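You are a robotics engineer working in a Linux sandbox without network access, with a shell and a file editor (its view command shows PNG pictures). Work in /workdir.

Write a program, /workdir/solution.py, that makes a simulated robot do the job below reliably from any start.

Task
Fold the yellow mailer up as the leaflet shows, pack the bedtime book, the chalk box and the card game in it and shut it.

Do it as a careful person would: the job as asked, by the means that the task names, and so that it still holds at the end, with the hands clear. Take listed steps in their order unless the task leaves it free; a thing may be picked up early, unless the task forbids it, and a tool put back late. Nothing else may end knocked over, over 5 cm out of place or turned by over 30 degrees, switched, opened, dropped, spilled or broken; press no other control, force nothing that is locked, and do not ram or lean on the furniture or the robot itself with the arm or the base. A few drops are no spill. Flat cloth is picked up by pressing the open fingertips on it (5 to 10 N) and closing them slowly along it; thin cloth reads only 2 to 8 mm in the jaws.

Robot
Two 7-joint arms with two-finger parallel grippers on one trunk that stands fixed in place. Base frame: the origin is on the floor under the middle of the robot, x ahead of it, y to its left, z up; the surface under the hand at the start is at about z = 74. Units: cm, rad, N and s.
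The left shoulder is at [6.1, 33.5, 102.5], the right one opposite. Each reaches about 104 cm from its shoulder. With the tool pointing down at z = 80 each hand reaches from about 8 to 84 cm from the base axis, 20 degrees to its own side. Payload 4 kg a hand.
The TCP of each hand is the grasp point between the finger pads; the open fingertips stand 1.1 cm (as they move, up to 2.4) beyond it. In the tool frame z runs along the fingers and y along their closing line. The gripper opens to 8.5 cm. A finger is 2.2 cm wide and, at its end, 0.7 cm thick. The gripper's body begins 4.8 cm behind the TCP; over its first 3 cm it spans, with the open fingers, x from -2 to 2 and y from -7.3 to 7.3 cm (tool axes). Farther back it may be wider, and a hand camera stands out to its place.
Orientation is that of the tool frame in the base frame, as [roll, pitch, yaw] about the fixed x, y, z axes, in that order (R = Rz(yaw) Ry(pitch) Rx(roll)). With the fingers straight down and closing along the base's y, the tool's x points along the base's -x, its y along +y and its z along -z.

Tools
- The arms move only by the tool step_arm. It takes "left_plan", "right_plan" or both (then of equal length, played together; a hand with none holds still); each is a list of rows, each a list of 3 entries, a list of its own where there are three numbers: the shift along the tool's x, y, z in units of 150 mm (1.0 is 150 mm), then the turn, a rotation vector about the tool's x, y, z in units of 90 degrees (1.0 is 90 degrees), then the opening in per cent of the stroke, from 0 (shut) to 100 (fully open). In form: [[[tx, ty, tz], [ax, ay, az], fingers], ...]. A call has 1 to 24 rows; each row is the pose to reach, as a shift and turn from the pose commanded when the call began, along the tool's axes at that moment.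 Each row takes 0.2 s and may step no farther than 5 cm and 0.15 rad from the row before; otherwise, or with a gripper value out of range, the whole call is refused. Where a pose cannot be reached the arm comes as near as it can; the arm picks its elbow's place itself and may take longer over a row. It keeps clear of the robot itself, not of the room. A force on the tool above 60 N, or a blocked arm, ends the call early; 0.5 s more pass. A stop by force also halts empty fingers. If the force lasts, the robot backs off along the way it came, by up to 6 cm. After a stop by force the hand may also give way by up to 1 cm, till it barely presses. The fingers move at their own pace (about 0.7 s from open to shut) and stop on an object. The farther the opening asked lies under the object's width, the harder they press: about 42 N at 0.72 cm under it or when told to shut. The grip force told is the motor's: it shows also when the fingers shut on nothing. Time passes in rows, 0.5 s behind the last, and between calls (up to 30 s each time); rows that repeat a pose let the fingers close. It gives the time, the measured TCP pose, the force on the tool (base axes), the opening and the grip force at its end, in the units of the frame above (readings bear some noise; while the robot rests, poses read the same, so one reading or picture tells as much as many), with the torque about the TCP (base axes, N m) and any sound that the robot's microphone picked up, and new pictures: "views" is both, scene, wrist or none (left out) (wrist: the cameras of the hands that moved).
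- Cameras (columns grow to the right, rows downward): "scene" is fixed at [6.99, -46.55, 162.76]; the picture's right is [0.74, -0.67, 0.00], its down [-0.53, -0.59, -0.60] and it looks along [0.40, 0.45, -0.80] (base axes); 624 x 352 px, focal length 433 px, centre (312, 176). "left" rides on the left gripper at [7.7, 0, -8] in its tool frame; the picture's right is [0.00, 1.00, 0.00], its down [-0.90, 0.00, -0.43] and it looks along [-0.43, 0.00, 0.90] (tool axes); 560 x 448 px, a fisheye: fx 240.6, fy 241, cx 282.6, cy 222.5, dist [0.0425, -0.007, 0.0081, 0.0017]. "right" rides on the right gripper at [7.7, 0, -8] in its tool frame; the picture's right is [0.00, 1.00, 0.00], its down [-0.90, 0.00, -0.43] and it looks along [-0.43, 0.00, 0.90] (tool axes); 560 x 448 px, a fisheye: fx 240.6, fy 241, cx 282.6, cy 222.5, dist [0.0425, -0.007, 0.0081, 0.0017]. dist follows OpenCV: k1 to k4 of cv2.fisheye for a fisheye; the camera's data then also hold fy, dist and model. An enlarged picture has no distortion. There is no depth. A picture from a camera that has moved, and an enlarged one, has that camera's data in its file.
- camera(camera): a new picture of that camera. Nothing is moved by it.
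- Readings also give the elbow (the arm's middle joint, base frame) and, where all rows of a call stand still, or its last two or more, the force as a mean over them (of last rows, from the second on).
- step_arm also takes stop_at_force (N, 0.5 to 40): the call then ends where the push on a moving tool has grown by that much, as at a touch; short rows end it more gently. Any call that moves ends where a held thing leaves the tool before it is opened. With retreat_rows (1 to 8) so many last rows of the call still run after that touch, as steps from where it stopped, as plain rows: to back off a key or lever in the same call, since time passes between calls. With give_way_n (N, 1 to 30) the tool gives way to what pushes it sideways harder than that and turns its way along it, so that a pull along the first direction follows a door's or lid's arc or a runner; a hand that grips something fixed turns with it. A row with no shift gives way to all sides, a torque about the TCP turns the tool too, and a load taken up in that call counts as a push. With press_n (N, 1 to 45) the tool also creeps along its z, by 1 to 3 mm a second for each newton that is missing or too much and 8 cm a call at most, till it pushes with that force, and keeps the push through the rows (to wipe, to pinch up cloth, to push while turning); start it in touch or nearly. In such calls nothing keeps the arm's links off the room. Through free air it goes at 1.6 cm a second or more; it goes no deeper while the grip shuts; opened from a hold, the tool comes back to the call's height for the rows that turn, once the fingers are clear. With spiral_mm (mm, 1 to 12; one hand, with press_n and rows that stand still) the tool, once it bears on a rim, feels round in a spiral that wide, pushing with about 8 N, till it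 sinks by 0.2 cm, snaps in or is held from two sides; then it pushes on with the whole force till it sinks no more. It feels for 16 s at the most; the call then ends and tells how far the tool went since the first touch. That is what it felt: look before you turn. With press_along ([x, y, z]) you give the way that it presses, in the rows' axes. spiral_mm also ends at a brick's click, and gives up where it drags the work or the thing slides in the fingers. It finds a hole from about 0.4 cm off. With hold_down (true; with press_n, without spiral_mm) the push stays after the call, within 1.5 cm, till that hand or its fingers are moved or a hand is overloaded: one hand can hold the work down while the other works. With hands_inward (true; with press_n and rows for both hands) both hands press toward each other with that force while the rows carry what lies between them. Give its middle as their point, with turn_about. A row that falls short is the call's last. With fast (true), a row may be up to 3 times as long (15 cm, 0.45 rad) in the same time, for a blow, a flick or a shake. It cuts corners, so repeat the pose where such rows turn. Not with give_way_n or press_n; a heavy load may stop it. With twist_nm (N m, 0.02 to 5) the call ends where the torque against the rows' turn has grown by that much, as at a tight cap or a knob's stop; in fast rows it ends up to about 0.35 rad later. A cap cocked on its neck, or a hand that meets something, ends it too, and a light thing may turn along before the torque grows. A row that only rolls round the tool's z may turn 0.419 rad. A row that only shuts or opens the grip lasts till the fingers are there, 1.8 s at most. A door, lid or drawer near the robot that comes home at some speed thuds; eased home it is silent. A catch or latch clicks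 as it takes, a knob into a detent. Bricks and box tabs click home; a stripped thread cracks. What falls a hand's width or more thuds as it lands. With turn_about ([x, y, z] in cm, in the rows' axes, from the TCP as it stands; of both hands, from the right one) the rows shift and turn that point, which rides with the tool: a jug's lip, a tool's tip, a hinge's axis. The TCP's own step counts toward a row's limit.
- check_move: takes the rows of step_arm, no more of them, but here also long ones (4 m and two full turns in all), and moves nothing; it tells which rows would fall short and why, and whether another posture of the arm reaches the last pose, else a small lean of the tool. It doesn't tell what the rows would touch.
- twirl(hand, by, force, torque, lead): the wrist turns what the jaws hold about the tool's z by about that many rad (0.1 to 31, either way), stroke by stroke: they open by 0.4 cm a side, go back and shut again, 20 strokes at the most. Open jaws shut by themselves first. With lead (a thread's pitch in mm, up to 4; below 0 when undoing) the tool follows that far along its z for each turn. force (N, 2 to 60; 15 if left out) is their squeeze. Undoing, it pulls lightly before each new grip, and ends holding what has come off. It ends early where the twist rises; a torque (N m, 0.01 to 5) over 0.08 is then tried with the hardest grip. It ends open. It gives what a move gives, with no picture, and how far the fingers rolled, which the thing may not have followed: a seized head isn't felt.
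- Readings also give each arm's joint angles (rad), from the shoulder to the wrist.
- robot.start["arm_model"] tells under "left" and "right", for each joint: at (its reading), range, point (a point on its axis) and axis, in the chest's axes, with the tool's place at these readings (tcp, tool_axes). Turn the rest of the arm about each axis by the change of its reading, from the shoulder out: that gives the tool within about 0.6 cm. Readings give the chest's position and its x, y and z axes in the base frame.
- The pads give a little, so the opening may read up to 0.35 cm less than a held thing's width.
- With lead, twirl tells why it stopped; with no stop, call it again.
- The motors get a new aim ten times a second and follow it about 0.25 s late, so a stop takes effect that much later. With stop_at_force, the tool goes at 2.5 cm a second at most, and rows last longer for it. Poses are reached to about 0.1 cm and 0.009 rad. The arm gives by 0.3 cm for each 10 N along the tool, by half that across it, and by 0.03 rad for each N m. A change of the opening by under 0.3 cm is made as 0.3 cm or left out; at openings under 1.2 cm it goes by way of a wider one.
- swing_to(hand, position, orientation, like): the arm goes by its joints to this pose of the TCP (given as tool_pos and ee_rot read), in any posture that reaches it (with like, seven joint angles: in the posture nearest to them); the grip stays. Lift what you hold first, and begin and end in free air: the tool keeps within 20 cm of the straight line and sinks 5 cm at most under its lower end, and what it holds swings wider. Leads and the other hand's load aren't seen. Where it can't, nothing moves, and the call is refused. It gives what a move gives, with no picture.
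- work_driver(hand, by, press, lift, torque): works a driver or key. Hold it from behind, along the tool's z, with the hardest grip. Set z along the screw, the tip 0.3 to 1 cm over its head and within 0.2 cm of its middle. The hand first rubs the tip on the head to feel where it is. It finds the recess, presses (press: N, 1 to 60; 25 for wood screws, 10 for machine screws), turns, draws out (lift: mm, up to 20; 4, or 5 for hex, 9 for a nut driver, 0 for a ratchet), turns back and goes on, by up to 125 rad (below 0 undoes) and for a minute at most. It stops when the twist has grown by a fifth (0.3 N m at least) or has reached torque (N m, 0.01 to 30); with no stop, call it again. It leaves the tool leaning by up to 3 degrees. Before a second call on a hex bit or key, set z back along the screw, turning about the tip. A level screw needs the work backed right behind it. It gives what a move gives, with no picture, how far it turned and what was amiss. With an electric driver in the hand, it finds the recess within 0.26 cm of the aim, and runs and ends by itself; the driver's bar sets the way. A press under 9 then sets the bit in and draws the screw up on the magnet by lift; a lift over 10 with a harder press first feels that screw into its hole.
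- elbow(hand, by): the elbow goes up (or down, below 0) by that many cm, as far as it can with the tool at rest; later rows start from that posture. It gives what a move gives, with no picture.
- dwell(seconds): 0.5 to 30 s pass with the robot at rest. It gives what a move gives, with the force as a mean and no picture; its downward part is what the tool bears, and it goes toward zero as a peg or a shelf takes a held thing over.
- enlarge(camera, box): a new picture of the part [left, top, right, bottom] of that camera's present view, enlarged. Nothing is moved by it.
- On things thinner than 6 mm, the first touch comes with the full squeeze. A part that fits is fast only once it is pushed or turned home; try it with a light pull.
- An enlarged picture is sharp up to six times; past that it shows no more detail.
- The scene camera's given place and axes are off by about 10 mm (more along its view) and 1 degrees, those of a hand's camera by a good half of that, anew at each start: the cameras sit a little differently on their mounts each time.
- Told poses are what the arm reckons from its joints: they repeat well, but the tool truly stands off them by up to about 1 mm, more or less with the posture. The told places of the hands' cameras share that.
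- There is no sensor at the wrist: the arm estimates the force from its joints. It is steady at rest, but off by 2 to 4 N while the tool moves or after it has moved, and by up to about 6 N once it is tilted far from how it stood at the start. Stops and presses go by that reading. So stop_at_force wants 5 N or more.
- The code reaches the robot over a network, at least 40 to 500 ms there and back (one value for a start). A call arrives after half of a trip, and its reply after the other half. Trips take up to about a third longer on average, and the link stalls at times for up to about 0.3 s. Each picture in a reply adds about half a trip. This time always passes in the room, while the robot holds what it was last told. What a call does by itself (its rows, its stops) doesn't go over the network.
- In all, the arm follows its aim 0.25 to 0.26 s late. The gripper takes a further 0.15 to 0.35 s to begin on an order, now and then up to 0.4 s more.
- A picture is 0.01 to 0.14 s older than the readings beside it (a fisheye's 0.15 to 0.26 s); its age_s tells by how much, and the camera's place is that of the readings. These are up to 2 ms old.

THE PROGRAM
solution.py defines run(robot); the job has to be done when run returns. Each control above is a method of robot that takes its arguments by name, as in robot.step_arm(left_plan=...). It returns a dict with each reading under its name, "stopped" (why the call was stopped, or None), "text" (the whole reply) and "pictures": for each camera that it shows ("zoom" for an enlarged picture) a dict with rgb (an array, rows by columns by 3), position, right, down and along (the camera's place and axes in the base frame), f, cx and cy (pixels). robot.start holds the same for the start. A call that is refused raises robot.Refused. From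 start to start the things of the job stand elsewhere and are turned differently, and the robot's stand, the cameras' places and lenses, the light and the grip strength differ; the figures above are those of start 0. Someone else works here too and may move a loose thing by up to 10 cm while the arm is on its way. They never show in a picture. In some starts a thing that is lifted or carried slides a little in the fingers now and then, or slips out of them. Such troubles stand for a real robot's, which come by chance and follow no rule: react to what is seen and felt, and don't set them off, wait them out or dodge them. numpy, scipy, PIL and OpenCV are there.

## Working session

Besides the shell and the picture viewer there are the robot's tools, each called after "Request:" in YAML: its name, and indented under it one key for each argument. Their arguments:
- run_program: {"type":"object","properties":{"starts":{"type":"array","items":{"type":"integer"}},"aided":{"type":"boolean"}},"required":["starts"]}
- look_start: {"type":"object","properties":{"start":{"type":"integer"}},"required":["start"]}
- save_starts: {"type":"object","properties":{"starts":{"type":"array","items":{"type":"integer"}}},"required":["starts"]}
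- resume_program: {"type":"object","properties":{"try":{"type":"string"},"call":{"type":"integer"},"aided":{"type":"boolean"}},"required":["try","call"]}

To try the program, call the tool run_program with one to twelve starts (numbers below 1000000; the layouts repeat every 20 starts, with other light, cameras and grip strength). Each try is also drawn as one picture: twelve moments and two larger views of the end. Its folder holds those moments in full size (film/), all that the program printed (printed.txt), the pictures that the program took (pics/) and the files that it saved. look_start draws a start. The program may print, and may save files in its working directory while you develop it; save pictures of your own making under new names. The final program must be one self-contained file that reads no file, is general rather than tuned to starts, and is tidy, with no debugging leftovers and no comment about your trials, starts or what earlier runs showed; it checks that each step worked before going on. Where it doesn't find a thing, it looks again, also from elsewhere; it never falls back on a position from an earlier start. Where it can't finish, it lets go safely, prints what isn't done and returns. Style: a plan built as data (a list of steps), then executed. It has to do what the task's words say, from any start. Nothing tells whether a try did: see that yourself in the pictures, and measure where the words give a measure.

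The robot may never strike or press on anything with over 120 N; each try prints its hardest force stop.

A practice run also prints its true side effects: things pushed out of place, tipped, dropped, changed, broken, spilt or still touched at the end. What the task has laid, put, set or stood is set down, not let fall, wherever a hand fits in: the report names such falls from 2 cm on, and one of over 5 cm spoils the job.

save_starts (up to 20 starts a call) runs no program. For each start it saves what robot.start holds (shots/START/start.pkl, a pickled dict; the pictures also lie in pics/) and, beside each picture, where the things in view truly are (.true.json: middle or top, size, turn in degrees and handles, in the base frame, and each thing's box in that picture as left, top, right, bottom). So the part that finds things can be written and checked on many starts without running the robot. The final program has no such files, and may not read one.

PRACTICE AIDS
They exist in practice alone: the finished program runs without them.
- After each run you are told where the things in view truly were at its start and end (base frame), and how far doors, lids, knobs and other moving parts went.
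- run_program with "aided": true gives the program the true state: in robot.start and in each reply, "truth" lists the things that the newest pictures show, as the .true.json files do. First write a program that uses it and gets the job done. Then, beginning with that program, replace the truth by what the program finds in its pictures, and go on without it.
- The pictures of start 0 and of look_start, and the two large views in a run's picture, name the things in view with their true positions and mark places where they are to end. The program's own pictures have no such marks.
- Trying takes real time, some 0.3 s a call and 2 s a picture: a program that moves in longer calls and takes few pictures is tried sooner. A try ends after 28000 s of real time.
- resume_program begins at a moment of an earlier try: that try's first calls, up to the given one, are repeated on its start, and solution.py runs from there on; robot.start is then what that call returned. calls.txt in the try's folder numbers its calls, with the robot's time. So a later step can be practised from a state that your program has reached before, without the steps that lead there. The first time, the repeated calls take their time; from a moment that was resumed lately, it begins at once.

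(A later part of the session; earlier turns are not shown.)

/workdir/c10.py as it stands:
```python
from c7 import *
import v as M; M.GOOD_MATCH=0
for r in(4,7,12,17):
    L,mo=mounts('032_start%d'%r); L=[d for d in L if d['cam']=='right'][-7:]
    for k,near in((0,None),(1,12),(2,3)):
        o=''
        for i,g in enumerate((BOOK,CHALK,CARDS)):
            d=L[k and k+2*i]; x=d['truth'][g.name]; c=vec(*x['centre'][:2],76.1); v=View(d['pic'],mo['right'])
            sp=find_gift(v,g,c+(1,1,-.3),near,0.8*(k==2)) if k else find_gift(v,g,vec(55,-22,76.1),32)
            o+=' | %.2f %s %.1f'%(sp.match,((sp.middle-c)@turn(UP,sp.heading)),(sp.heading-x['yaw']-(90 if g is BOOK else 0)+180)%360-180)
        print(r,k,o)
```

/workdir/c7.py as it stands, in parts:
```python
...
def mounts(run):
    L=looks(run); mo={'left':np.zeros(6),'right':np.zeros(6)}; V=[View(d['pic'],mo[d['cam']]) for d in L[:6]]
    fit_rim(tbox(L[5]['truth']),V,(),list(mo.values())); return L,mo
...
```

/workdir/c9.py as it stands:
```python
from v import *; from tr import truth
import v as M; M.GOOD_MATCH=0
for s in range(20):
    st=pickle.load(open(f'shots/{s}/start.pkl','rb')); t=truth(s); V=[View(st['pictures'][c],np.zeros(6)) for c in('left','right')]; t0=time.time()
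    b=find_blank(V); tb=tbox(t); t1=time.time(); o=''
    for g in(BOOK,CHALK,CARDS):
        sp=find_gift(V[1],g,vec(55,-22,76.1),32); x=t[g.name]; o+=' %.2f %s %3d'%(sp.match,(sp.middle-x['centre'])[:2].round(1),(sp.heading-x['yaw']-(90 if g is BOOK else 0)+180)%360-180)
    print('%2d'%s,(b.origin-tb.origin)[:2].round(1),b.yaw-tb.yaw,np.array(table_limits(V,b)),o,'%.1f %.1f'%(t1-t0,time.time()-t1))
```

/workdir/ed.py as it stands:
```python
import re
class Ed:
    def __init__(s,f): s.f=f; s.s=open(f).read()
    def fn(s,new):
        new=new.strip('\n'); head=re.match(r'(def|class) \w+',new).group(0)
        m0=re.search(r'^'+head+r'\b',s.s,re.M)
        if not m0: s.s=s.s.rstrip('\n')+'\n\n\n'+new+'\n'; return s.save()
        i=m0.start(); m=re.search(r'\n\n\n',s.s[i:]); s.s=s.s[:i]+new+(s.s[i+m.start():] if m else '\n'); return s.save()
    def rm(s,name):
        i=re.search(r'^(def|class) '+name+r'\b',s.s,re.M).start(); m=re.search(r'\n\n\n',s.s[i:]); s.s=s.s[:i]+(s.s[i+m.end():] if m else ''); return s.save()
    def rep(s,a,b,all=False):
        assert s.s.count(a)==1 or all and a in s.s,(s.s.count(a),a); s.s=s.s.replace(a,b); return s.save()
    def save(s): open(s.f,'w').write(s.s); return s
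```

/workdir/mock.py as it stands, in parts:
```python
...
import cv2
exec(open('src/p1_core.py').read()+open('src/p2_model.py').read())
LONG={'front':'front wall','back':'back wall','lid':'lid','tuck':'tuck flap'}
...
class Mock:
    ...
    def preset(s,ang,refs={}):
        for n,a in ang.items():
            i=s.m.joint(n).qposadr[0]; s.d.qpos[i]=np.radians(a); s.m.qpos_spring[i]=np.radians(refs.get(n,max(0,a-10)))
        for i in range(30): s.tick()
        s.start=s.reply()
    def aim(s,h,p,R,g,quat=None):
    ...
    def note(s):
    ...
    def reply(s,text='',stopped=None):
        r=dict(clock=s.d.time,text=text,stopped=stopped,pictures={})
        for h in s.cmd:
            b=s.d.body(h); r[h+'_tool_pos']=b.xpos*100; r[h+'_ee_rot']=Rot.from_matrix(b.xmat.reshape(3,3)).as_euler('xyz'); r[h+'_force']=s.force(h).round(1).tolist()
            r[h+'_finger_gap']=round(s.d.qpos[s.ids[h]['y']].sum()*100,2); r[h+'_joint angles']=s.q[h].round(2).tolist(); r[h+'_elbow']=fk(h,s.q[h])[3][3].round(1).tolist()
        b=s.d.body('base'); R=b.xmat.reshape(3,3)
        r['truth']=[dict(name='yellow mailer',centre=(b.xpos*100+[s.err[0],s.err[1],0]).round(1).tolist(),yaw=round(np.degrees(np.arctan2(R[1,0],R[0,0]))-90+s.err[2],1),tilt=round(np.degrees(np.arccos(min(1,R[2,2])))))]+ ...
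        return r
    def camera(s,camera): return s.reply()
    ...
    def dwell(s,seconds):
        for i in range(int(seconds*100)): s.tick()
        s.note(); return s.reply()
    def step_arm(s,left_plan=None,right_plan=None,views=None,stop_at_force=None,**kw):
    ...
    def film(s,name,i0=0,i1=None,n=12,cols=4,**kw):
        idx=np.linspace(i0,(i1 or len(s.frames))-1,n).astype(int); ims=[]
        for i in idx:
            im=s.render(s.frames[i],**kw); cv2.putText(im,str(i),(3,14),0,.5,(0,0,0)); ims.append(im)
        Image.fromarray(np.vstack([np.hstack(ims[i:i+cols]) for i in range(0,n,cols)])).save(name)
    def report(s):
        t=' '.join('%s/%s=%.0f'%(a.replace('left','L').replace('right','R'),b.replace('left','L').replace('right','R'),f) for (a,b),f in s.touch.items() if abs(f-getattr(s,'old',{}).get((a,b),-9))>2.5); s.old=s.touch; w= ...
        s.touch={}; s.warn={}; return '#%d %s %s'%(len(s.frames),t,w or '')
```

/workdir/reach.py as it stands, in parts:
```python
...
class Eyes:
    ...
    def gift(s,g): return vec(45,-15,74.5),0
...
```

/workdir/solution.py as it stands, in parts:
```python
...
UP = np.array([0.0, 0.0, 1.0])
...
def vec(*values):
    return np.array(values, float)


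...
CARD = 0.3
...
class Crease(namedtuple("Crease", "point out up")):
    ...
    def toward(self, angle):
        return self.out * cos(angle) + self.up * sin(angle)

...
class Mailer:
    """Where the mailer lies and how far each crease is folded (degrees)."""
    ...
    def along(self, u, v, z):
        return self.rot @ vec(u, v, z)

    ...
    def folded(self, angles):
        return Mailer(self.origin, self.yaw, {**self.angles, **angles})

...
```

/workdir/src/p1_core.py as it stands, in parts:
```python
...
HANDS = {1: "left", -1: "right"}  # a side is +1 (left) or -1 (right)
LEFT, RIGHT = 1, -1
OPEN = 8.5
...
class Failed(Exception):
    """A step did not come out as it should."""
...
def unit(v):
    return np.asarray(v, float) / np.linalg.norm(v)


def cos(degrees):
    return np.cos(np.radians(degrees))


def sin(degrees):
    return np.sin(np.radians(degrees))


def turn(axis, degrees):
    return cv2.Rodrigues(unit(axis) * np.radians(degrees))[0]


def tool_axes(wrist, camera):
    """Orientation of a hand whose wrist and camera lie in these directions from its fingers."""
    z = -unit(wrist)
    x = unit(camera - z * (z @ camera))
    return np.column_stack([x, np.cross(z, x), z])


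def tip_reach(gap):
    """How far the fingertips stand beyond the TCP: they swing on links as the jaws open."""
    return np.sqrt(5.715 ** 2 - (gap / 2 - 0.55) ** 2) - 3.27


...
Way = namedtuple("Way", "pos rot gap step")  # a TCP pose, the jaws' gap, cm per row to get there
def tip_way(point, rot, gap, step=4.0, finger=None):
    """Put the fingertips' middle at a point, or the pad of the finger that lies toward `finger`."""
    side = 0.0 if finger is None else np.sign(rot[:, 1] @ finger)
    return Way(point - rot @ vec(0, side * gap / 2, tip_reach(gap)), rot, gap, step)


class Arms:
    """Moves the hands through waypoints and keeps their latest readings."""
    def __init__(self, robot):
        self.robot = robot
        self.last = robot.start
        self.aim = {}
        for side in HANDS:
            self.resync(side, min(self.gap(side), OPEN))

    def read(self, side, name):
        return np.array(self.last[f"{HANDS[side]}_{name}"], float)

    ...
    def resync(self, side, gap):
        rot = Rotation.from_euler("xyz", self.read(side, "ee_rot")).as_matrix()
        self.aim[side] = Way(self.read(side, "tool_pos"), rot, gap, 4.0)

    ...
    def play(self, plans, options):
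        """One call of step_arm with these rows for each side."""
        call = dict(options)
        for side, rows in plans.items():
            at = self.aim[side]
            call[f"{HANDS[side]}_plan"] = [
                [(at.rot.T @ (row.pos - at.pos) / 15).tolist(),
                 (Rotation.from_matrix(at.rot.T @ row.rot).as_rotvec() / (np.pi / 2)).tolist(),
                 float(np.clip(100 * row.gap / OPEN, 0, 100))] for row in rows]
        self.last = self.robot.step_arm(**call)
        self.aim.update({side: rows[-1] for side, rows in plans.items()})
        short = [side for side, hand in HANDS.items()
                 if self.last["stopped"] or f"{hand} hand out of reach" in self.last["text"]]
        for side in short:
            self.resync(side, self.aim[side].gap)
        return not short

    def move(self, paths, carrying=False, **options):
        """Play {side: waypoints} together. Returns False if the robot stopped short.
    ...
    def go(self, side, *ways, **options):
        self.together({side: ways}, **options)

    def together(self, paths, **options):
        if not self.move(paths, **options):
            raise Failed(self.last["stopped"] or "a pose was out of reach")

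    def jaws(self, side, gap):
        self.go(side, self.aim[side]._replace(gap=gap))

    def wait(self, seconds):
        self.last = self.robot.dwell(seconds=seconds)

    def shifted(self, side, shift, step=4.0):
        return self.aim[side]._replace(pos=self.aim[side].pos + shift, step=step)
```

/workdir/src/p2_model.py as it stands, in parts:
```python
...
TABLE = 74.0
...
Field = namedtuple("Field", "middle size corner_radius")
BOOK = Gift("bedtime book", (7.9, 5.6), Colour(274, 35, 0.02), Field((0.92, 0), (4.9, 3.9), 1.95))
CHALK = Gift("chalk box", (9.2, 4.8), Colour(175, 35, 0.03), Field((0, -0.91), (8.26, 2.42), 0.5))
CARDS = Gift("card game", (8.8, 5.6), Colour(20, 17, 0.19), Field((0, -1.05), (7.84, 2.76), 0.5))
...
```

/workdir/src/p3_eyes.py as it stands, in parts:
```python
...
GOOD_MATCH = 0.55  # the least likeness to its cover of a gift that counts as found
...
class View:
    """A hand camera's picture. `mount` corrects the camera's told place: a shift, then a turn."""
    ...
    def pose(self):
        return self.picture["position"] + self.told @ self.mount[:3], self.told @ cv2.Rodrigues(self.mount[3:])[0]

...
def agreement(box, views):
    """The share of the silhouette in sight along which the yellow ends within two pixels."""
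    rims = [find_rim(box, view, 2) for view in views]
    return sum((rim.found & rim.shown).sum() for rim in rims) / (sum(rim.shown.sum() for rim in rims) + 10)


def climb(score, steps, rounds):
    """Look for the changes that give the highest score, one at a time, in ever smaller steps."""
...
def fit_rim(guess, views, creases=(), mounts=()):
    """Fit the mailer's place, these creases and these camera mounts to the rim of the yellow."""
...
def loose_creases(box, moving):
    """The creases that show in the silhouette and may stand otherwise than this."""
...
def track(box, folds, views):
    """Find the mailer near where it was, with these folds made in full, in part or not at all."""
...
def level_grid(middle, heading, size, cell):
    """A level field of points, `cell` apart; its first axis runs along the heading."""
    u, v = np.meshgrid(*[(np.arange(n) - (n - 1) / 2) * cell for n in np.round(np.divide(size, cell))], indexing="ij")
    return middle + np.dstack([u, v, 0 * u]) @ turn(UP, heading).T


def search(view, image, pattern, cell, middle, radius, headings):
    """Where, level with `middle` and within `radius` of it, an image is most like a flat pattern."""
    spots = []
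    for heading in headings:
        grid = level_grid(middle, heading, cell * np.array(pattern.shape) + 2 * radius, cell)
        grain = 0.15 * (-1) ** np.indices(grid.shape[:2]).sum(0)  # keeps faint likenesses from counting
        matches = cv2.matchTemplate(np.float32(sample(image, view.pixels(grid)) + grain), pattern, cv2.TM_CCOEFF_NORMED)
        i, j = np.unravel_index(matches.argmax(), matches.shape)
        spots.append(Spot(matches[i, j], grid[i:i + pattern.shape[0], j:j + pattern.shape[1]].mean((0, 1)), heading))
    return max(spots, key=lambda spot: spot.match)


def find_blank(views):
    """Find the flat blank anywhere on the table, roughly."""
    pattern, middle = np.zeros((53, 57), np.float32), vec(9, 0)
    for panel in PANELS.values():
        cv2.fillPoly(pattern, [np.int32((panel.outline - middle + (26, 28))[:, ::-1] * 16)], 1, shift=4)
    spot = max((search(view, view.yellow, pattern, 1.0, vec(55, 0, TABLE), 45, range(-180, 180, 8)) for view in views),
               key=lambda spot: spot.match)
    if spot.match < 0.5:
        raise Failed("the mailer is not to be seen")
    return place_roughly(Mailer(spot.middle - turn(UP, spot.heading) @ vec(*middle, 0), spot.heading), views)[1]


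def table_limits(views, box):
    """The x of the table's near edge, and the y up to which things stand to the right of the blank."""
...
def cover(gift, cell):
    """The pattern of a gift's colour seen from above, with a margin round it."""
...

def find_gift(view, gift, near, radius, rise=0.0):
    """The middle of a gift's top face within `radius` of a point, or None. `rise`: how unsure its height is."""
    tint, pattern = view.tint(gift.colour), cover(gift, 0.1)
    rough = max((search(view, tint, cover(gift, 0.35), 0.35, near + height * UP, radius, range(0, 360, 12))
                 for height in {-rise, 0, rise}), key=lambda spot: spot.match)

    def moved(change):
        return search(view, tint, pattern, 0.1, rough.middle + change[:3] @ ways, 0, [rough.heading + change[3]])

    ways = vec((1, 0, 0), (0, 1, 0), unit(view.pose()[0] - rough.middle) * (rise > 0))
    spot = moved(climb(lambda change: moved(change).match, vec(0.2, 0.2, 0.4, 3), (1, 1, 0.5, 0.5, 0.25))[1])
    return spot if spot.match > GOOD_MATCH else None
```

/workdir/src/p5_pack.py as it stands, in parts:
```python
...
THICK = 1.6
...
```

```bash
cd /workdir && python3 - <<'E'
from ed import Ed
Ed('src/p2_model.py').rep('(7.9, 5.6)','(7.85, 5.55)')
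e=Ed('src/p3_eyes.py')
e.rep('''    """Where, level with `middle` and within `radius` of it, an image is most like a flat pattern."""''','''    """For each heading, the place level with `middle` and within `radius` of it that is most like a pattern."""''')
e.rep('''    return max(spots, key=lambda spot: spot.match)
''','''    return spots


def best_of(spots):
    return max(spots, key=lambda spot: spot.match)
''')
e.rep('''    spot = max((search(view, view.yellow, pattern, 1.0, vec(55, 0, TABLE), 45, range(-180, 180, 8)) for view in views),
               key=lambda spot: spot.match)
''','''    spot = best_of(best_of(search(view, view.yellow, pattern, 1.0, vec(55, 0, TABLE), 45, range(-180, 180, 8)))
                   for view in views)
''')
e.fn('''
def find_gift(view, gift, near, radius, rise=0.0):
    """The middle of a gift's top face within `radius` of a point, or None. `rise`: how unsure its height is."""
    tint, coarse, fine = view.tint(gift.colour), cover(gift, 0.35), cover(gift, 0.1)

    def refined(spot):
        ways = vec((1, 0, 0), (0, 1, 0), unit(view.pose()[0] - spot.middle) * (rise > 0))

        def moved(change):
            return search(view, tint, fine, 0.1, spot.middle + change[:3] @ ways, 0, [spot.heading + change[3]])[0]

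        return moved(climb(lambda change: moved(change).match, vec(0.2, 0.2, 0.4, 3), (1, 1, 0.5, 0.5, 0.25))[1])

    spots = [spot for height in {-rise, 0, rise}
             for spot in search(view, tint, coarse, 0.35, near + height * UP, radius, range(0, 360, 8))]
    spot = best_of(map(refined, sorted(spots, key=lambda spot: spot.match)[-6:]))
    return spot if spot.match > GOOD_MATCH else None
''')
E
python3 c10.py; python3 c9.py | cut -c1-3,35- | head -8
```

```text
4 0  | 0.88 [-0.13  0.16 -0.  ] -0.8 | 0.73 [ 0.13 -0.13 -0.  ] -0.5 | 0.74 [ 0.04 -0.24 -0.  ] 0.8
4 1  | 0.93 [-0.07  0.2  -0.3 ] -0.2 | 0.91 [ 0.04 -0.14 -0.3 ] -0.5 | 0.83 [ 0.08 -0.08 -0.3 ] -0.5
4 2  | 0.93 [ 0.07  0.2  -0.16] -0.2 | 0.85 [-0.04 -0.08  0.03] 0.0 | 0.89 [-0.14 -0.14  0.09] 0.0
7 0  | 0.62 [-0.02 -0.02 -0.  ] -1.2 | 0.84 [ 0.05 -0.13 -0.  ] -0.2 | 0.78 [ 0.05  0.02 -0.  ] 0.2
7 1  | 0.93 [ 0.01  0.06 -0.3 ] 0.5 | 0.89 [-0.02 -0.07 -0.3 ] 0.5 | 0.68 [ 0.07 -0.04 -0.3 ] 0.0
7 2  | 0.92 [-0.03  0.12 -0.14] 0.2 | 0.88 [-0.12 -0.04  0.01] 0.2 | 0.87 [-0.26 -0.02  0.26] 0.0
12 0  | 0.76 [-0.19 -0.02 -0.  ] 0.8 | 0.85 [ 0.23 -0.07 -0.  ] 0.5 | 0.42 [ 0.35 -6.24 -0.  ] -89.5
12 1  | 0.93 [ 0.01 -0.06 -0.3 ] 0.5 | 0.92 [ 0.03  0.07 -0.3 ] 0.2 | 0.90 [ 0.04  0.04 -0.3 ] 0.5
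12 2  | 0.92 [-0.02 -0.1  -0.16] 0.2 | 0.87 [-0.01  0.07 -0.08] 0.5 | 0.87 [-0.17  0.09  0.09] 0.5
17 0  | 0.26 [-0.59 -0.58 -0.  ] 1.2 | 0.82 [ 0.28  0.12 -0.  ] 0.5 | 0.87 [ 0.17  0.1  -0.  ] -0.2
17 1  | 0.93 [-0.08  0.03 -0.3 ] 0.2 | 0.90 [ 0.01 -0.06 -0.3 ] 0.2 | 0.77 [ 0.01 -0.06 -0.3 ] 0.2
17 2  | 0.90 [-0.15  0.01 -0.3 ] 0.0 | 0.89 [ 0.04 -0.04 -0.18] 0.2 | 0.85 [-0.11 -0.02  0.04] 0.0
 0 0.86 [1.  0.5]   0 0.83 [0.8 0.6]   0 0.82 [0.7 0.6]   0 0.2 1.4
 1 0.89 [ 0.2 -0.3]   0 0.63 [ 0.1 -0.3]   1 0.73 [ 0.1 -0.1]   1 0.2 1.6
 2   0.65 [ 0.9 -0.4]  -1 0.82 [ 1.1 -0.4]   0 0.67 [ 1.4 -0.3]   0 0.2 1.3
 3 0.86 [-0.1 -1. ]  -1 0.46 [-0.  -1.1]   0 0.75 [-0.2 -1.2]   0 0.2 1.4
 4   0.90 [ 0.1 -0.9]   0 0.83 [ 0.2 -0.6]   0 0.68 [ 0.4 -0.6]   0 0.2 1.4
 5 0.59 [ 0.2 -0.4]   0 0.78 [ 0.1 -0.4]  -1 0.69 [ 0.1 -0.3]  -1 0.2 1.4
 6 0.74 [-0.  -0.4]   1 0.81 [-0.2 -0.4]   0 0.74 [-0.2 -0.5]   1 0.2 1.4
 7   0.50 [ 0.  -0.3]   0 0.77 [-0.1 -0.3]  -1 0.70 [ 0.  -0.4]   0 0.2 1.5
```

```bash
cd /workdir && cat > src/p4_job.py <<'E'


# ---------------------------------------------------------------- hands and eyes together

SET_TIME = 6.0  # seconds for which a fold is held; card keeps about 0.6 of a held fold


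def backed_off(way, distance, step=4.0):
    return way._replace(pos=way.pos - distance * way.rot[:, 2], step=step)


def shifted(way, shift, step=4.0):
    return way._replace(pos=way.pos + shift, step=step)


def overview(side, x):
    """High over the table, with the camera on that hand's half of it."""
    return tip_way(vec(x, 2 + 21 * side, TABLE + 30), tool_axes(UP, vec(-1, 0, 0)), OPEN)


class Job:
    """The robot, what it knows of the mailer, and the small moves that the steps are made of."""

    def __init__(self, robot):
        self.robot, self.arms = robot, Arms(robot)
        self.mounts = {side: np.zeros(6) for side in HANDS}
        self.posts = {}  # where each hand last went to watch from
        self.box = None  # the mailer as last seen
        self.work_place = None
        self.folds, self.pending = {}, {}  # the planned folds: those made, and those under way
        self.holding = None  # the grip that steadies the mailer, and its side
        self.attempt = 0

    def axes(self, wrist, camera):
        return tool_axes(self.box.along(*wrist), self.box.along(*camera))

    def tip(self, place, rot, gap, step=4.0):
        return tip_way(self.box.at(*place), rot, gap, step)

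    def parked(self, side):
        """Beside and above the mailer, out of every flap's way, with the camera on it."""
        return self.tip((-2, 23 * side, 27), self.axes((0, side * 1.1, 1), (0, -side, 0)), OPEN)

    def post(self, paths):
        """Send hands along these paths, to watch from their ends."""
        self.arms.together(paths)
        self.posts.update({side: ways[-1].pos for side, ways in paths.items()})

    def park(self, side, *before):
        self.post({side: [*before, self.parked(side)]})

    def watching(self):
        return [side for side, post in self.posts.items() if np.linalg.norm(self.arms.aim[side].pos - post) < 1]

    def view(self, side):
        return View(self.robot.camera(camera=HANDS[side])["pictures"][HANDS[side]], self.mounts[side])

    def look(self):
        """See the mailer anew. Returns the views, by side."""
        views = {side: self.view(side) for side in self.watching()}
        self.box = track(Mailer(self.box.origin, self.box.yaw, self.folds), self.pending, list(views.values()))
        return views

    def has_moved(self):
        """Whether the mailer lies elsewhere than it was last seen."""
        before = self.box
        self.look()
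        if np.linalg.norm(self.box.origin - before.origin) < 0.8 and abs(self.box.yaw - before.yaw) < 3:
            self.box = before
        return self.box is not before

    def approach(self, paths):
        """Bring hands up to the mailer, and make sure that it is still there."""
        self.arms.together(paths)
        if self.has_moved():
            raise Failed("the mailer has moved")

    def pinch(self, side):
        self.arms.jaws(side, 0)
        if not 0.12 < self.arms.gap(side) < 0.8:
            raise Failed(f"the {HANDS[side]} jaws have not got the card")

    def hold(self, holding):
        """Steady the mailer with this grip and hand, or with none."""
        if holding != self.holding and self.holding:
            self.let_go(self.holding[1])
            self.holding = None
            self.look()
        if holding != self.holding:
            grip, side = holding
            grip(self, side)
            self.holding = holding
            self.look()

    def let_go(self, side, by=3.0):
        self.arms.jaws(side, min(self.arms.gap(side) + by, OPEN))
        self.park(side, backed_off(self.arms.aim[side], 9, 2.5))

    def clear_hands(self):
        """Take both hands out of whatever they were doing, the steadying one last."""
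        holder = self.holding and self.holding[1]
        self.holding = None
        for side in sorted(set(HANDS) - set(self.watching()), key=lambda side: side == holder):
            self.arms.resync(side, min(self.arms.gap(side) + 2, OPEN))
            away = backed_off(self.arms.aim[side], 12, 2.0)
            self.arms.move({side: [self.arms.aim[side]]})
            self.arms.move({side: [away] if away.pos[2] < TABLE + 36 else []})

    def recover(self):
        """Clear the hands and find the mailer again, from above if it doesn't show from beside."""
        self.clear_hands()
        if self.box:
            try:
                self.post({side: [self.parked(side)] for side in HANDS})
                self.look()
            except Failed:
                self.post({side: [overview(side, 46)] for side in HANDS})
                self.look()

    def pin(self, side, u, v, gap, lean):
        """Pin the blank to the table with both fingertips."""
        rot = self.axes((0, side * sin(lean), cos(lean)), (0, -side, 0))
        touch = CARD + 1.1 * sin(lean)
        near = self.tip((u, v, touch + 1), rot, gap, 2.0)
        return [backed_off(near, 8), near, self.tip((u, v, touch - 1.6), rot, gap, 0.6)]

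    def unpin(self, side):
        up = shifted(self.arms.aim[side], 2.3 * UP, 1.0)
        return [up, backed_off(up, 8, 3.0)]

    def lift_edge(self, side, crease, length, camera):
        """Raise a flap that lies flat: the back of a finger bears on its edge and takes it along.

        A first, low lift leaves the edge off the table, so that the second gets a deeper hold."""
        rot = tool_axes(crease.toward(90), self.box.along(*camera))

        def nail(angle, radius, height, step):
            return tip_way(crease.at(angle, radius) + 0.75 * crease.out + (height - CARD / 2) * UP, rot, 0, step)

        clear = length + 1.2
        for bearing, top in ((length - 1.4, 32), (length - 0.9, 56)):
            self.arms.go(side, nail(0, clear + 1, 6, 4.0), nail(0, clear, 0.8, 2.0), nail(0, clear, -0.3, 0.5),
                         nail(0, bearing, -0.3, 0.4))
            self.arms.go(side, *[nail(angle, bearing, -0.3, 0.4) for angle in np.linspace(6, top, 6)])
            self.arms.wait(SET_TIME / 2)
            self.arms.go(side, nail(0.6 * top, length, -0.3, 1.5), nail(0.3 * top, clear + 1, 0, 1.5))


def behind(crease, angle, length, overlap, rot, step=1.5):
    """Shut fingers, turned as given, against the outer face of a flap, `overlap` in from its far edge."""
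    wrist = -rot[:, 2]
    slope = max(angle, np.degrees(np.arctan2(wrist @ crease.up, wrist @ crease.out)))
    normal = crease.toward(slope - 90)
    corners = vec((1.1, 0.75, 0), (0.8, 1.3, -0.5))
    stand_off = max(corners[:, :2] @ abs(normal @ rot)[:2] - corners[:, 2] * (normal @ rot)[2]) + CARD / 2
    return tip_way(crease.at(angle, length) - overlap * crease.toward(slope) + stand_off * normal, rot, 0.0, step)


def by_front(job, side):
    """Grip the front wall from above."""
    around = job.tip((-6.15, 3.5 * side, 4.9), job.axes((0, side * sin(40), cos(40)), (0, -side, 0)), 5.0, 1.5)
    job.approach({side: [shifted(around, 6 * UP)]})
    job.arms.go(side, around)
    job.pinch(side)


def on_tuck(box, side, gap, step=2.0):
    """The jaws round the end of the tuck flap."""
    crease, angle, outward = box.crease("tuck"), box.angles["tuck"], box.along(0, side, 0)
    rot = tool_axes(outward + 0.55 * crease.toward(angle), -side * crease.toward(angle))
    return tip_way(crease.at(angle, 3.5) + 5.4 * outward, rot, gap, step)


def by_tuck(job, side):
    """Grip the tuck flap and bear down on the standing lid with it."""
    around = on_tuck(job.box, side, 5.0)
    job.approach({side: [backed_off(around, 10)]})
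    job.arms.go(side, around)
    job.pinch(side)
    job.arms.go(side, shifted(job.arms.aim[side], -0.4 * UP, 0.2))
E
git mv 2>/dev/null; rm src/p4_fold.py src/p5_pack.py src/p6_close.py
cat > src/p5_fold.py <<'E'


# ---------------------------------------------------------------- folding

def survey(job):
    """Find the blank from three poses of each hand, and with it how the cameras truly sit."""
    def views_from(way):
        job.post({side: [way(side)] for side in HANDS})
        return [job.view(side) for side in HANDS]

    job.mounts = {side: np.zeros(6) for side in HANDS}
    views = views_from(lambda side: overview(side, (48, 40, 56)[job.attempt % 3]))
    guess = find_blank(views)
    job.box = Mailer(guess.origin, 0)
    views += views_from(lambda side: job.tip((2, 13 * side, 25), job.axes((0, 0.2 * side, 1), (-1, 0, 0)), OPEN))
    views += views_from(job.parked)
    job.box = None
    box = fit_rim(guess, views, (), list(job.mounts.values()))
    if min(agreement(box, views[first:first + 2]) for first in (0, 2, 4)) < WELL_SEEN:
        raise Failed("the views of the blank do not agree")
    edge, things = table_limits(views[:4], box)
    y = np.clip(things + 32, 16, 28)  # room for the fingers beyond the side wall, within the right arm's reach
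    job.box, job.work_place = box, vec(np.clip(edge + 19, 43, 52 - (y - 16) / 3), y, TABLE)


def square(job):
    """Drag the blank to the work place and turn it square, with the fingertips of both hands."""
    def on_blank(side, share, height, step):
        yaw = np.clip(job.box.yaw, -62, 62) * (0.5 - 1.25 * share)  # the blank lags behind the fingers
        at = Mailer(job.box.origin + 1.1 * share * (job.work_place - job.box.origin), yaw)
        rot = tool_axes(at.along(0, side * sin(30), cos(30)), at.along(0, -side, 0))
        return tip_way(at.at(0, 11.5 * side, CARD + 0.55 + height), rot, 2.0, step)

    def both(stages):
        return {side: [on_blank(side, *stage) for stage in stages] for side in HANDS}

    for _ in range(4):
        if abs(job.box.yaw) < 3 and np.linalg.norm(job.box.origin - job.work_place) < 1.6:
            return
        job.arms.together(both([(0, 8, 4.0), (0, 1, 3.0), (0, -0.9, 0.6)]))
        job.arms.together(both([(share, -0.9, 4.5) for share in np.linspace(0, 1, 16)]))
        leaving = both([(1, 1, 0.8), (1, 10, 4.0)])
        job.box = Mailer(job.work_place, job.box.yaw - np.clip(job.box.yaw, -62, 62))
        job.post({side: [*ways, job.parked(side)] for side, ways in leaving.items()})
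        job.look()
    raise Failed("the blank does not follow the fingers")


def raise_front(job, fold=165):
    arms, box = job.arms, job.box
    crease = box.crease("front").moved(box.along(0, -3.5, 0))
    rot = tool_axes(crease.toward(82), box.along(0, 1, 0))

    def pushing(angle):
        length, lap = np.interp(angle, (40, 70), (6.9, 7.25)), np.interp(angle, (90, 150), (1.7, 2.2))
        return behind(crease, angle, length, lap, rot)

    start = max(16, box.angles["front"] - 20)
    beside = shifted(pushing(start), 1.6 * crease.out, 1.5)
    if box.angles["front"] < 25:
        job.approach({LEFT: job.pin(LEFT, 3, 1, 5.0, 45)})
        job.lift_edge(RIGHT, crease, 7.25, (0, 1, 0))
        arms.go(LEFT, job.unpin(LEFT)[0], *job.pin(LEFT, 7, 3, 5.0, 45)[1:])
    else:
        job.approach({LEFT: job.pin(LEFT, 7, 3, 5.0, 45)})
        arms.go(RIGHT, shifted(beside, 2 * crease.out + 9 * UP), shifted(beside, 2 * crease.out, 2.0))
    arms.go(RIGHT, beside, pushing(start)._replace(step=0.6), *map(pushing, np.linspace(start + 8, fold, 16)))
    arms.wait(SET_TIME + 3)
    job.park(RIGHT, *map(pushing, np.linspace(fold, 75, 9)), backed_off(pushing(75), 8))
    job.park(LEFT, *job.unpin(LEFT))


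def raise_back(job, fold=160):
    """Raise the back wall, and the lid with it, by its right ear."""
    arms, box = job.arms, job.box
    start, ear = box.angles["back"], box.angles["right back ear"]

    def on_ear(wall, ear, gap=0.0, step=2.0):
        rise = box.crease("back").toward(wall)
        crease = box.folded({"back": wall}).crease("right back ear")
        return tip_way(crease.at(ear, 2.8) + 3.8 * rise, tool_axes(crease.toward(ear) + 0.38 * rise, rise), gap, step)

    if start < 25:
        start, crease = 0, box.folded({"back": 0}).crease("right back ear").moved(box.along(3.6, 0, 0))
        job.approach({LEFT: job.pin(LEFT, 7, 3, 5.0, 45)})
        job.lift_edge(RIGHT, crease, 5.63, (1, 0, 0))
        beside = tip_way(crease.at(10, 6.5), tool_axes(crease.toward(82), box.along(1, 0, 0)), 3.5, 1.5, crease.out)
        arms.go(RIGHT, shifted(arms.aim[RIGHT], 3 * UP)._replace(gap=3.5))
        arms.go(RIGHT, shifted(beside, 4 * UP, 1.5), beside, on_ear(0, 55, 3.5, 1.0))
        job.pinch(RIGHT)
        arms.go(LEFT, *job.unpin(LEFT), *job.pin(LEFT, 0, 17.5, OPEN, 50))
    else:
        job.approach({LEFT: job.pin(LEFT, 0, 17.5, OPEN, 50)})
        arms.go(RIGHT, backed_off(on_ear(start, ear, 4.0), 9), on_ear(start, ear, 4.0))
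        job.pinch(RIGHT)
    path = [on_ear(wall, np.interp(wall, (0, 20, 90, 125, 160), (55, 42, 0, -12, -54)))
            for wall in np.linspace(7, fold, 23) if wall > start]
    arms.go(RIGHT, *path, shifted(path[-1], box.crease("back").toward(255), 0.3))
    arms.wait(SET_TIME + 3)
    arms.go(RIGHT, *path[:-11:-1])
    job.let_go(RIGHT)
    job.park(LEFT, *job.unpin(LEFT))


def fold_ear(job, side, wall, fold=156):
    name = f"{HANDS[side]} {wall} ear"
    crease = job.box.folded({"front": 90, "back": 88}).crease(name).moved(2.5 * UP)

    def pushing(angle):
        steep = 1.3 if wall == "front" else np.interp(angle, (20, 100), (0.6, 0.75))
        rot = tool_axes(crease.toward(np.interp(angle, (20, 100), (0, 24))) + steep * UP, UP)
        return behind(crease, angle, 5.63, 1.4, rot)

    start = min(-40, job.folds[name] - 15)
    first = shifted(pushing(start), -crease.up, 2.5)
    job.arms.go(side, backed_off(first, 9), first)
    job.arms.go(side, *map(pushing, np.linspace(start, fold, 17)))
    job.arms.wait(SET_TIME)
    job.park(side, *map(pushing, np.linspace(fold, 60, 8)), backed_off(pushing(60), 10))


def stand_back(job, side):
    """Set the back wall and the lid upright by a wing, and bend that wing out of the side wall's way."""
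    def on_wing(box, angle, gap, step):
        rise = box.crease("lid").toward(box.angles["lid"])
        crease = box.crease(f"{HANDS[side]} wing")
        rot = tool_axes(crease.toward(angle) + 0.8 * rise, rise)
        return tip_way(crease.at(angle, 3.0) + 6.0 * rise, rot, gap, step)

    around, upright = on_wing(job.box, -5, 6.0, 2.5), job.box.folded({"back": 91, "lid": 0})
    job.arms.go(side, backed_off(around, 8), around)
    job.arms.go(side, on_wing(upright, -28, 2.0, 0.5))
    job.pinch(side)
    job.arms.wait(SET_TIME / 2)
    job.arms.go(side, on_wing(upright, -10, 0, 0.5))
    job.let_go(side, 4.7)


def roll_side(job, side):
    """Raise a side wall and roll its inner half over the ears."""
    arms, box, hand = job.arms, job.box, HANDS[side]
    root = box.crease(f"{hand} outer").moved(box.along(-0.5, 0, 0))

    def ridge(outer, inner):
        return root._replace(point=root.at(outer, 7.29) + 0.7 * root.toward((outer + inner) / 2))

    def lifting(outer, inner):
        lean, roll = np.interp(outer, (20, 80), (42, 0)), np.interp(outer, (20, 70), (70, 0))
        rot = job.axes((-0.27, side * sin(lean), cos(lean)), (-cos(roll), -side * sin(roll), 0))
        return behind(ridge(outer, inner), inner, 7.1, 2.6, rot)

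    def rolling(outer, inner, backing, step=0.8):
        touch = ridge(outer, inner).at(inner, 4.0, CARD / 2)
        gap = backing - (touch - root.point) @ root.out
        return tip_way(touch, job.axes((-0.27, 0, 1), (-1, 0, 0)), gap, step, -root.out)

    start = min(box.angles[f"{hand} outer"] - 15, 60)
    rising = [lifting(outer, outer + np.interp(outer, (20, 70), (35, 60))) for outer in range(20, 71, 10) if outer > start]
    if start < 15:  # the other hand tips the mailer a little, so that the fingers get under the wall
        level, under = arms.aim[-side]._replace(step=0.3), lifting(16, 16)
        pivot, tilt = box.at(0, -9.83 * side, 0), turn(box.along(side, 0, 0), 9)
        arms.together({-side: [level._replace(pos=pivot + tilt @ (level.pos - pivot), rot=tilt @ level.rot)],
                       side: [shifted(under, 3 * root.out + 10 * UP)]})
        arms.go(side, shifted(under, 3 * root.out, 3.0), under, lifting(18, 30), lifting(20, 45))
        arms.go(-side, level)
    else:
        arms.go(side, shifted(rising[0], 4 * root.out + 10 * UP), shifted(rising[0], 4 * root.out, 3.0))
    arms.go(side, *rising)
    arms.go(side, rolling(80, 145, 2.5, 1.0), rolling(90, 160, 2.5, 1.0),
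            *[rolling(92, inner, np.interp(inner, (205, 230), (2.2, 0.3))) for inner in range(170, 231, 10)])


def fold_side(job, side):
    """Roll a side wall in, squeeze its halves together and press it down till its tabs click home."""
    arms, clicks = job.arms, job.arms.clicks

    def astride(gap, height, step=0.6):
        place = (-0.5, side * (10.0 - max(gap, 1.0) / 2), height)
        return job.tip(place, job.axes((-0.27, 0, 1), (-1, 0, 0)), gap, step)

    if job.box.angles[f"{HANDS[side]} outer"] < 80:
        roll_side(job, side)
    else:
        arms.go(side, *[astride(5.0, height, 3.0)._replace(gap=7.0) for height in (13, 4.2)])
    arms.go(side, astride(3.2, 4.2), astride(3.4, 1.5))
    arms.go(side, *[astride(*pair) for pair in np.repeat(((2.6, 1.5), (2.0, 1.7), (1.4, 1.9), (0.3, 2.1)), 3, 0)])
    for _ in range(4):
        if arms.gap(side) > 1.3:
            arms.wait(SET_TIME / 2)
    if arms.gap(side) > 1.3:
        raise Failed("the inner wall does not come up to the outer one")
    arms.go(side, astride(0.3, 0.7, 0.2))
    arms.wait(SET_TIME / 2)
    arms.jaws(side, 2.5)
    arms.go(side, astride(0, 10, 2.0)._replace(gap=2.5), astride(0, 10))
    arms.go(side, astride(0, 8.3), astride(0, 7.0, 0.3))
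    job.park(side, astride(0, 12, 2.0))
    if arms.clicks - clicks < 2 and not job.attempt:
        raise Failed("the tabs have not clicked")
E
cat > src/p6_pack.py <<'E'


# ---------------------------------------------------------------- packing

BOTH_REACH = vec(47.5, 20.5, TABLE)  # where both hands can pack and shut the mailer
RIGHT_SHOULDER, ARM_REACH, HAND_LENGTH = vec(6.1, -33.5, 102.5), 71.0, 33.0
LOOKOUTS = [(54, -22, 100), (45, -30, 180), (66, -25, 180), (48, -5, 180)]  # x, y and the camera's heading
STACK_U = 0.4  # the gifts lie a little behind the middle, clear of the tuck flap
OVER_WALL = 10.5


def slide(job, goal):
    """Bring the mailer, held by its front wall, square to the robot at this place."""
    side = job.holding[1]
    at, back = job.arms.aim[side], job.box.rot.T
    way = Way(goal + back @ (at.pos - job.box.origin), back @ at.rot, at.gap, 0.6)
    job.box = Mailer(goal, 0, job.box.angles)
    job.arms.go(side, way)
    job.park(-side)


def downward(point, heading, gap, step=4.0):
    """The right hand's fingers down at a point, leaning as far as the arm's reach needs."""
    inward = RIGHT_SHOULDER - point - HAND_LENGTH * UP
    lean = max(np.linalg.norm(inward) - ARM_REACH, 0) / HAND_LENGTH
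    rot = tool_axes(UP + lean * unit(inward), vec(cos(heading), sin(heading), 0))
    return tip_way(point + abs(rot[2, 1]) * gap / 2 * UP, rot, gap, step)


def by_box(job, place, gap, step=4.0):
    """The right hand turned as it has to be to fit into the mailer."""
    return downward(job.box.at(*place), job.box.yaw + 180, gap, step)


def seek(job, gift):
    for x, y, heading in LOOKOUTS:
        job.arms.go(RIGHT, downward(vec(x, y, TABLE + 28), heading, OPEN))
        spot = find_gift(job.view(RIGHT), gift, vec(55, -15, TABLE + 2), 40)
        if spot:
            return spot
    raise Failed(f"the {gift.name} is not to be seen")


def pick_up(job, gift, spot):
    """Come down on a gift in stages, seeing it anew at each, and grip it by its long sides."""
    arms, width = job.arms, gift.size[1]
    clear, grip, heading = width + 2.0, width - 0.35, 105

    def over(height, gap, step):
        place = spot.middle + 0.5 * vec(cos(heading), sin(heading), 0) + (height - THICK) * UP
        return downward(place, heading, grip, step)._replace(gap=gap)

    for height, radius, rise in ((12, 13, 0), (4.5, 6, 0.8)):
        heading += (spot.heading - heading + 90) % 180 - 90
        arms.go(RIGHT, over(height, OPEN, 4.0))
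        seen = find_gift(job.view(RIGHT), gift, spot.middle, radius, rise)
        if not seen and rise:
            raise Failed(f"the {gift.name} is not where it was")
        spot = seen or spot
    heading += (spot.heading - heading + 90) % 180 - 90
    arms.go(RIGHT, over(3.5, clear, 1.0))
    arms.go(RIGHT, over(0.35, clear, 0.5), stop_at_force=14)
    arms.jaws(RIGHT, grip)
    if abs(arms.gap(RIGHT) - width) > 0.25:
        raise Failed(f"the jaws have not got the {gift.name}")
    arms.go(RIGHT, over(4.0, grip, 1.5), by_box(job, (0, -26, 4.5), grip, 3.0), carrying=True)


def set_down(job, gift, level):
    """Take the held gift over the wall and lay it on the base or on the gifts before it."""
    arms, grip = job.arms, job.arms.aim[RIGHT].gap
    job.has_moved()
    arms.go(RIGHT, by_box(job, (0, -18, OVER_WALL), grip, 3.0), carrying=True)
    for _ in range(3):
        arms.go(RIGHT, by_box(job, (0, 0, OVER_WALL), grip, 3.0), carrying=True)
        if not job.has_moved():
            break
    tips = job.box.at(0, 0, OVER_WALL)
    held = find_gift(job.view(RIGHT), gift, tips + 1.2 * UP, 3, 0.6)
    ahead = np.clip((held.middle - tips) @ job.box.along(1, 0, 0), 0, 3) if held else 0.5
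    u, floor = STACK_U - ahead, CARD + level * THICK
    arms.go(RIGHT, by_box(job, (u, 0, OVER_WALL), grip, 1.0), by_box(job, (u, 0, floor + 2.2), grip, 2.0), carrying=True)
    arms.move({RIGHT: [by_box(job, (u, 0, floor - 0.1), grip, 0.25)]}, carrying=True, stop_at_force=8)
    arms.jaws(RIGHT, grip + 1.85)
    arms.go(RIGHT, by_box(job, (u, 0, OVER_WALL), grip + 1.85, 2.5))


def lies_well(box, gift, spot):
    """Whether a gift lies in the mailer, clear of where the lid's flaps go."""
    corners = level_grid(spot.middle, spot.heading, gift.size, 0.2).reshape(-1, 3)
    u, v, z = ((corners - box.origin) @ box.rot).T
    return -5.1 < u.min() and u.max() < 6.5 and abs(v).max() < 8.0 and z.max() < 6.8


def pack(job, gift, level):
    pick_up(job, gift, seek(job, gift))
    set_down(job, gift, level)
    spot = find_gift(job.view(RIGHT), gift, job.box.at(STACK_U, 0, CARD + (level + 1) * THICK), 7, 0.8)
    job.park(RIGHT, by_box(job, (0, -20, OVER_WALL + 2), OPEN))
    if not (spot and lies_well(job.box, gift, spot)):
        raise Failed(f"the {gift.name} does not lie well in the mailer")
E
cat > src/p7_close.py <<'E'


# ---------------------------------------------------------------- shutting

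def bend_tuck(job, fold=132):
    arms, box = job.arms, job.box

    def bending(start, end, count):
        return [on_tuck(box.folded({"back": 90, "lid": lid, "tuck": tuck}), RIGHT, 0)
                for lid, tuck in np.linspace(start, end, count)]

    around = on_tuck(box, RIGHT, 5.0)
    arms.go(RIGHT, backed_off(around, 10), around)
    job.pinch(RIGHT)
    arms.go(RIGHT, *bending((box.angles["lid"], box.angles["tuck"]), (-25, fold), 16))
    arms.wait(SET_TIME)
    arms.go(RIGHT, *bending((-25, fold), (-2, 76), 8))
    job.let_go(RIGHT, 1.6)


def fold_wing(job, side, fold=162):
    """Sweep a wing round with one finger, and squeeze it to the lid with the other behind that."""
    rise = job.box.crease("lid").toward(job.box.angles["lid"])
    crease = job.box.crease(f"{HANDS[side]} wing").moved(6.0 * rise)
    rot = tool_axes(crease.out + 0.3 * rise, rise)

    def pushing(angle, step=1.5):
        pad = behind(crease, angle, 6.3, 1.5, rot).pos + rot[:, 2] * tip_reach(0)
        return tip_way(pad, rot, 6.5, step, crease.up)

    def squeezing(angle):
        pad = crease.at(angle, 4.8, CARD / 2) + 0.3 * crease.out
        gap = (pad - crease.point) @ crease.up + CARD / 2 + np.interp(angle, (100, 135), (1.5, 0))
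        return tip_way(pad, rot, gap, 1.5, crease.up)

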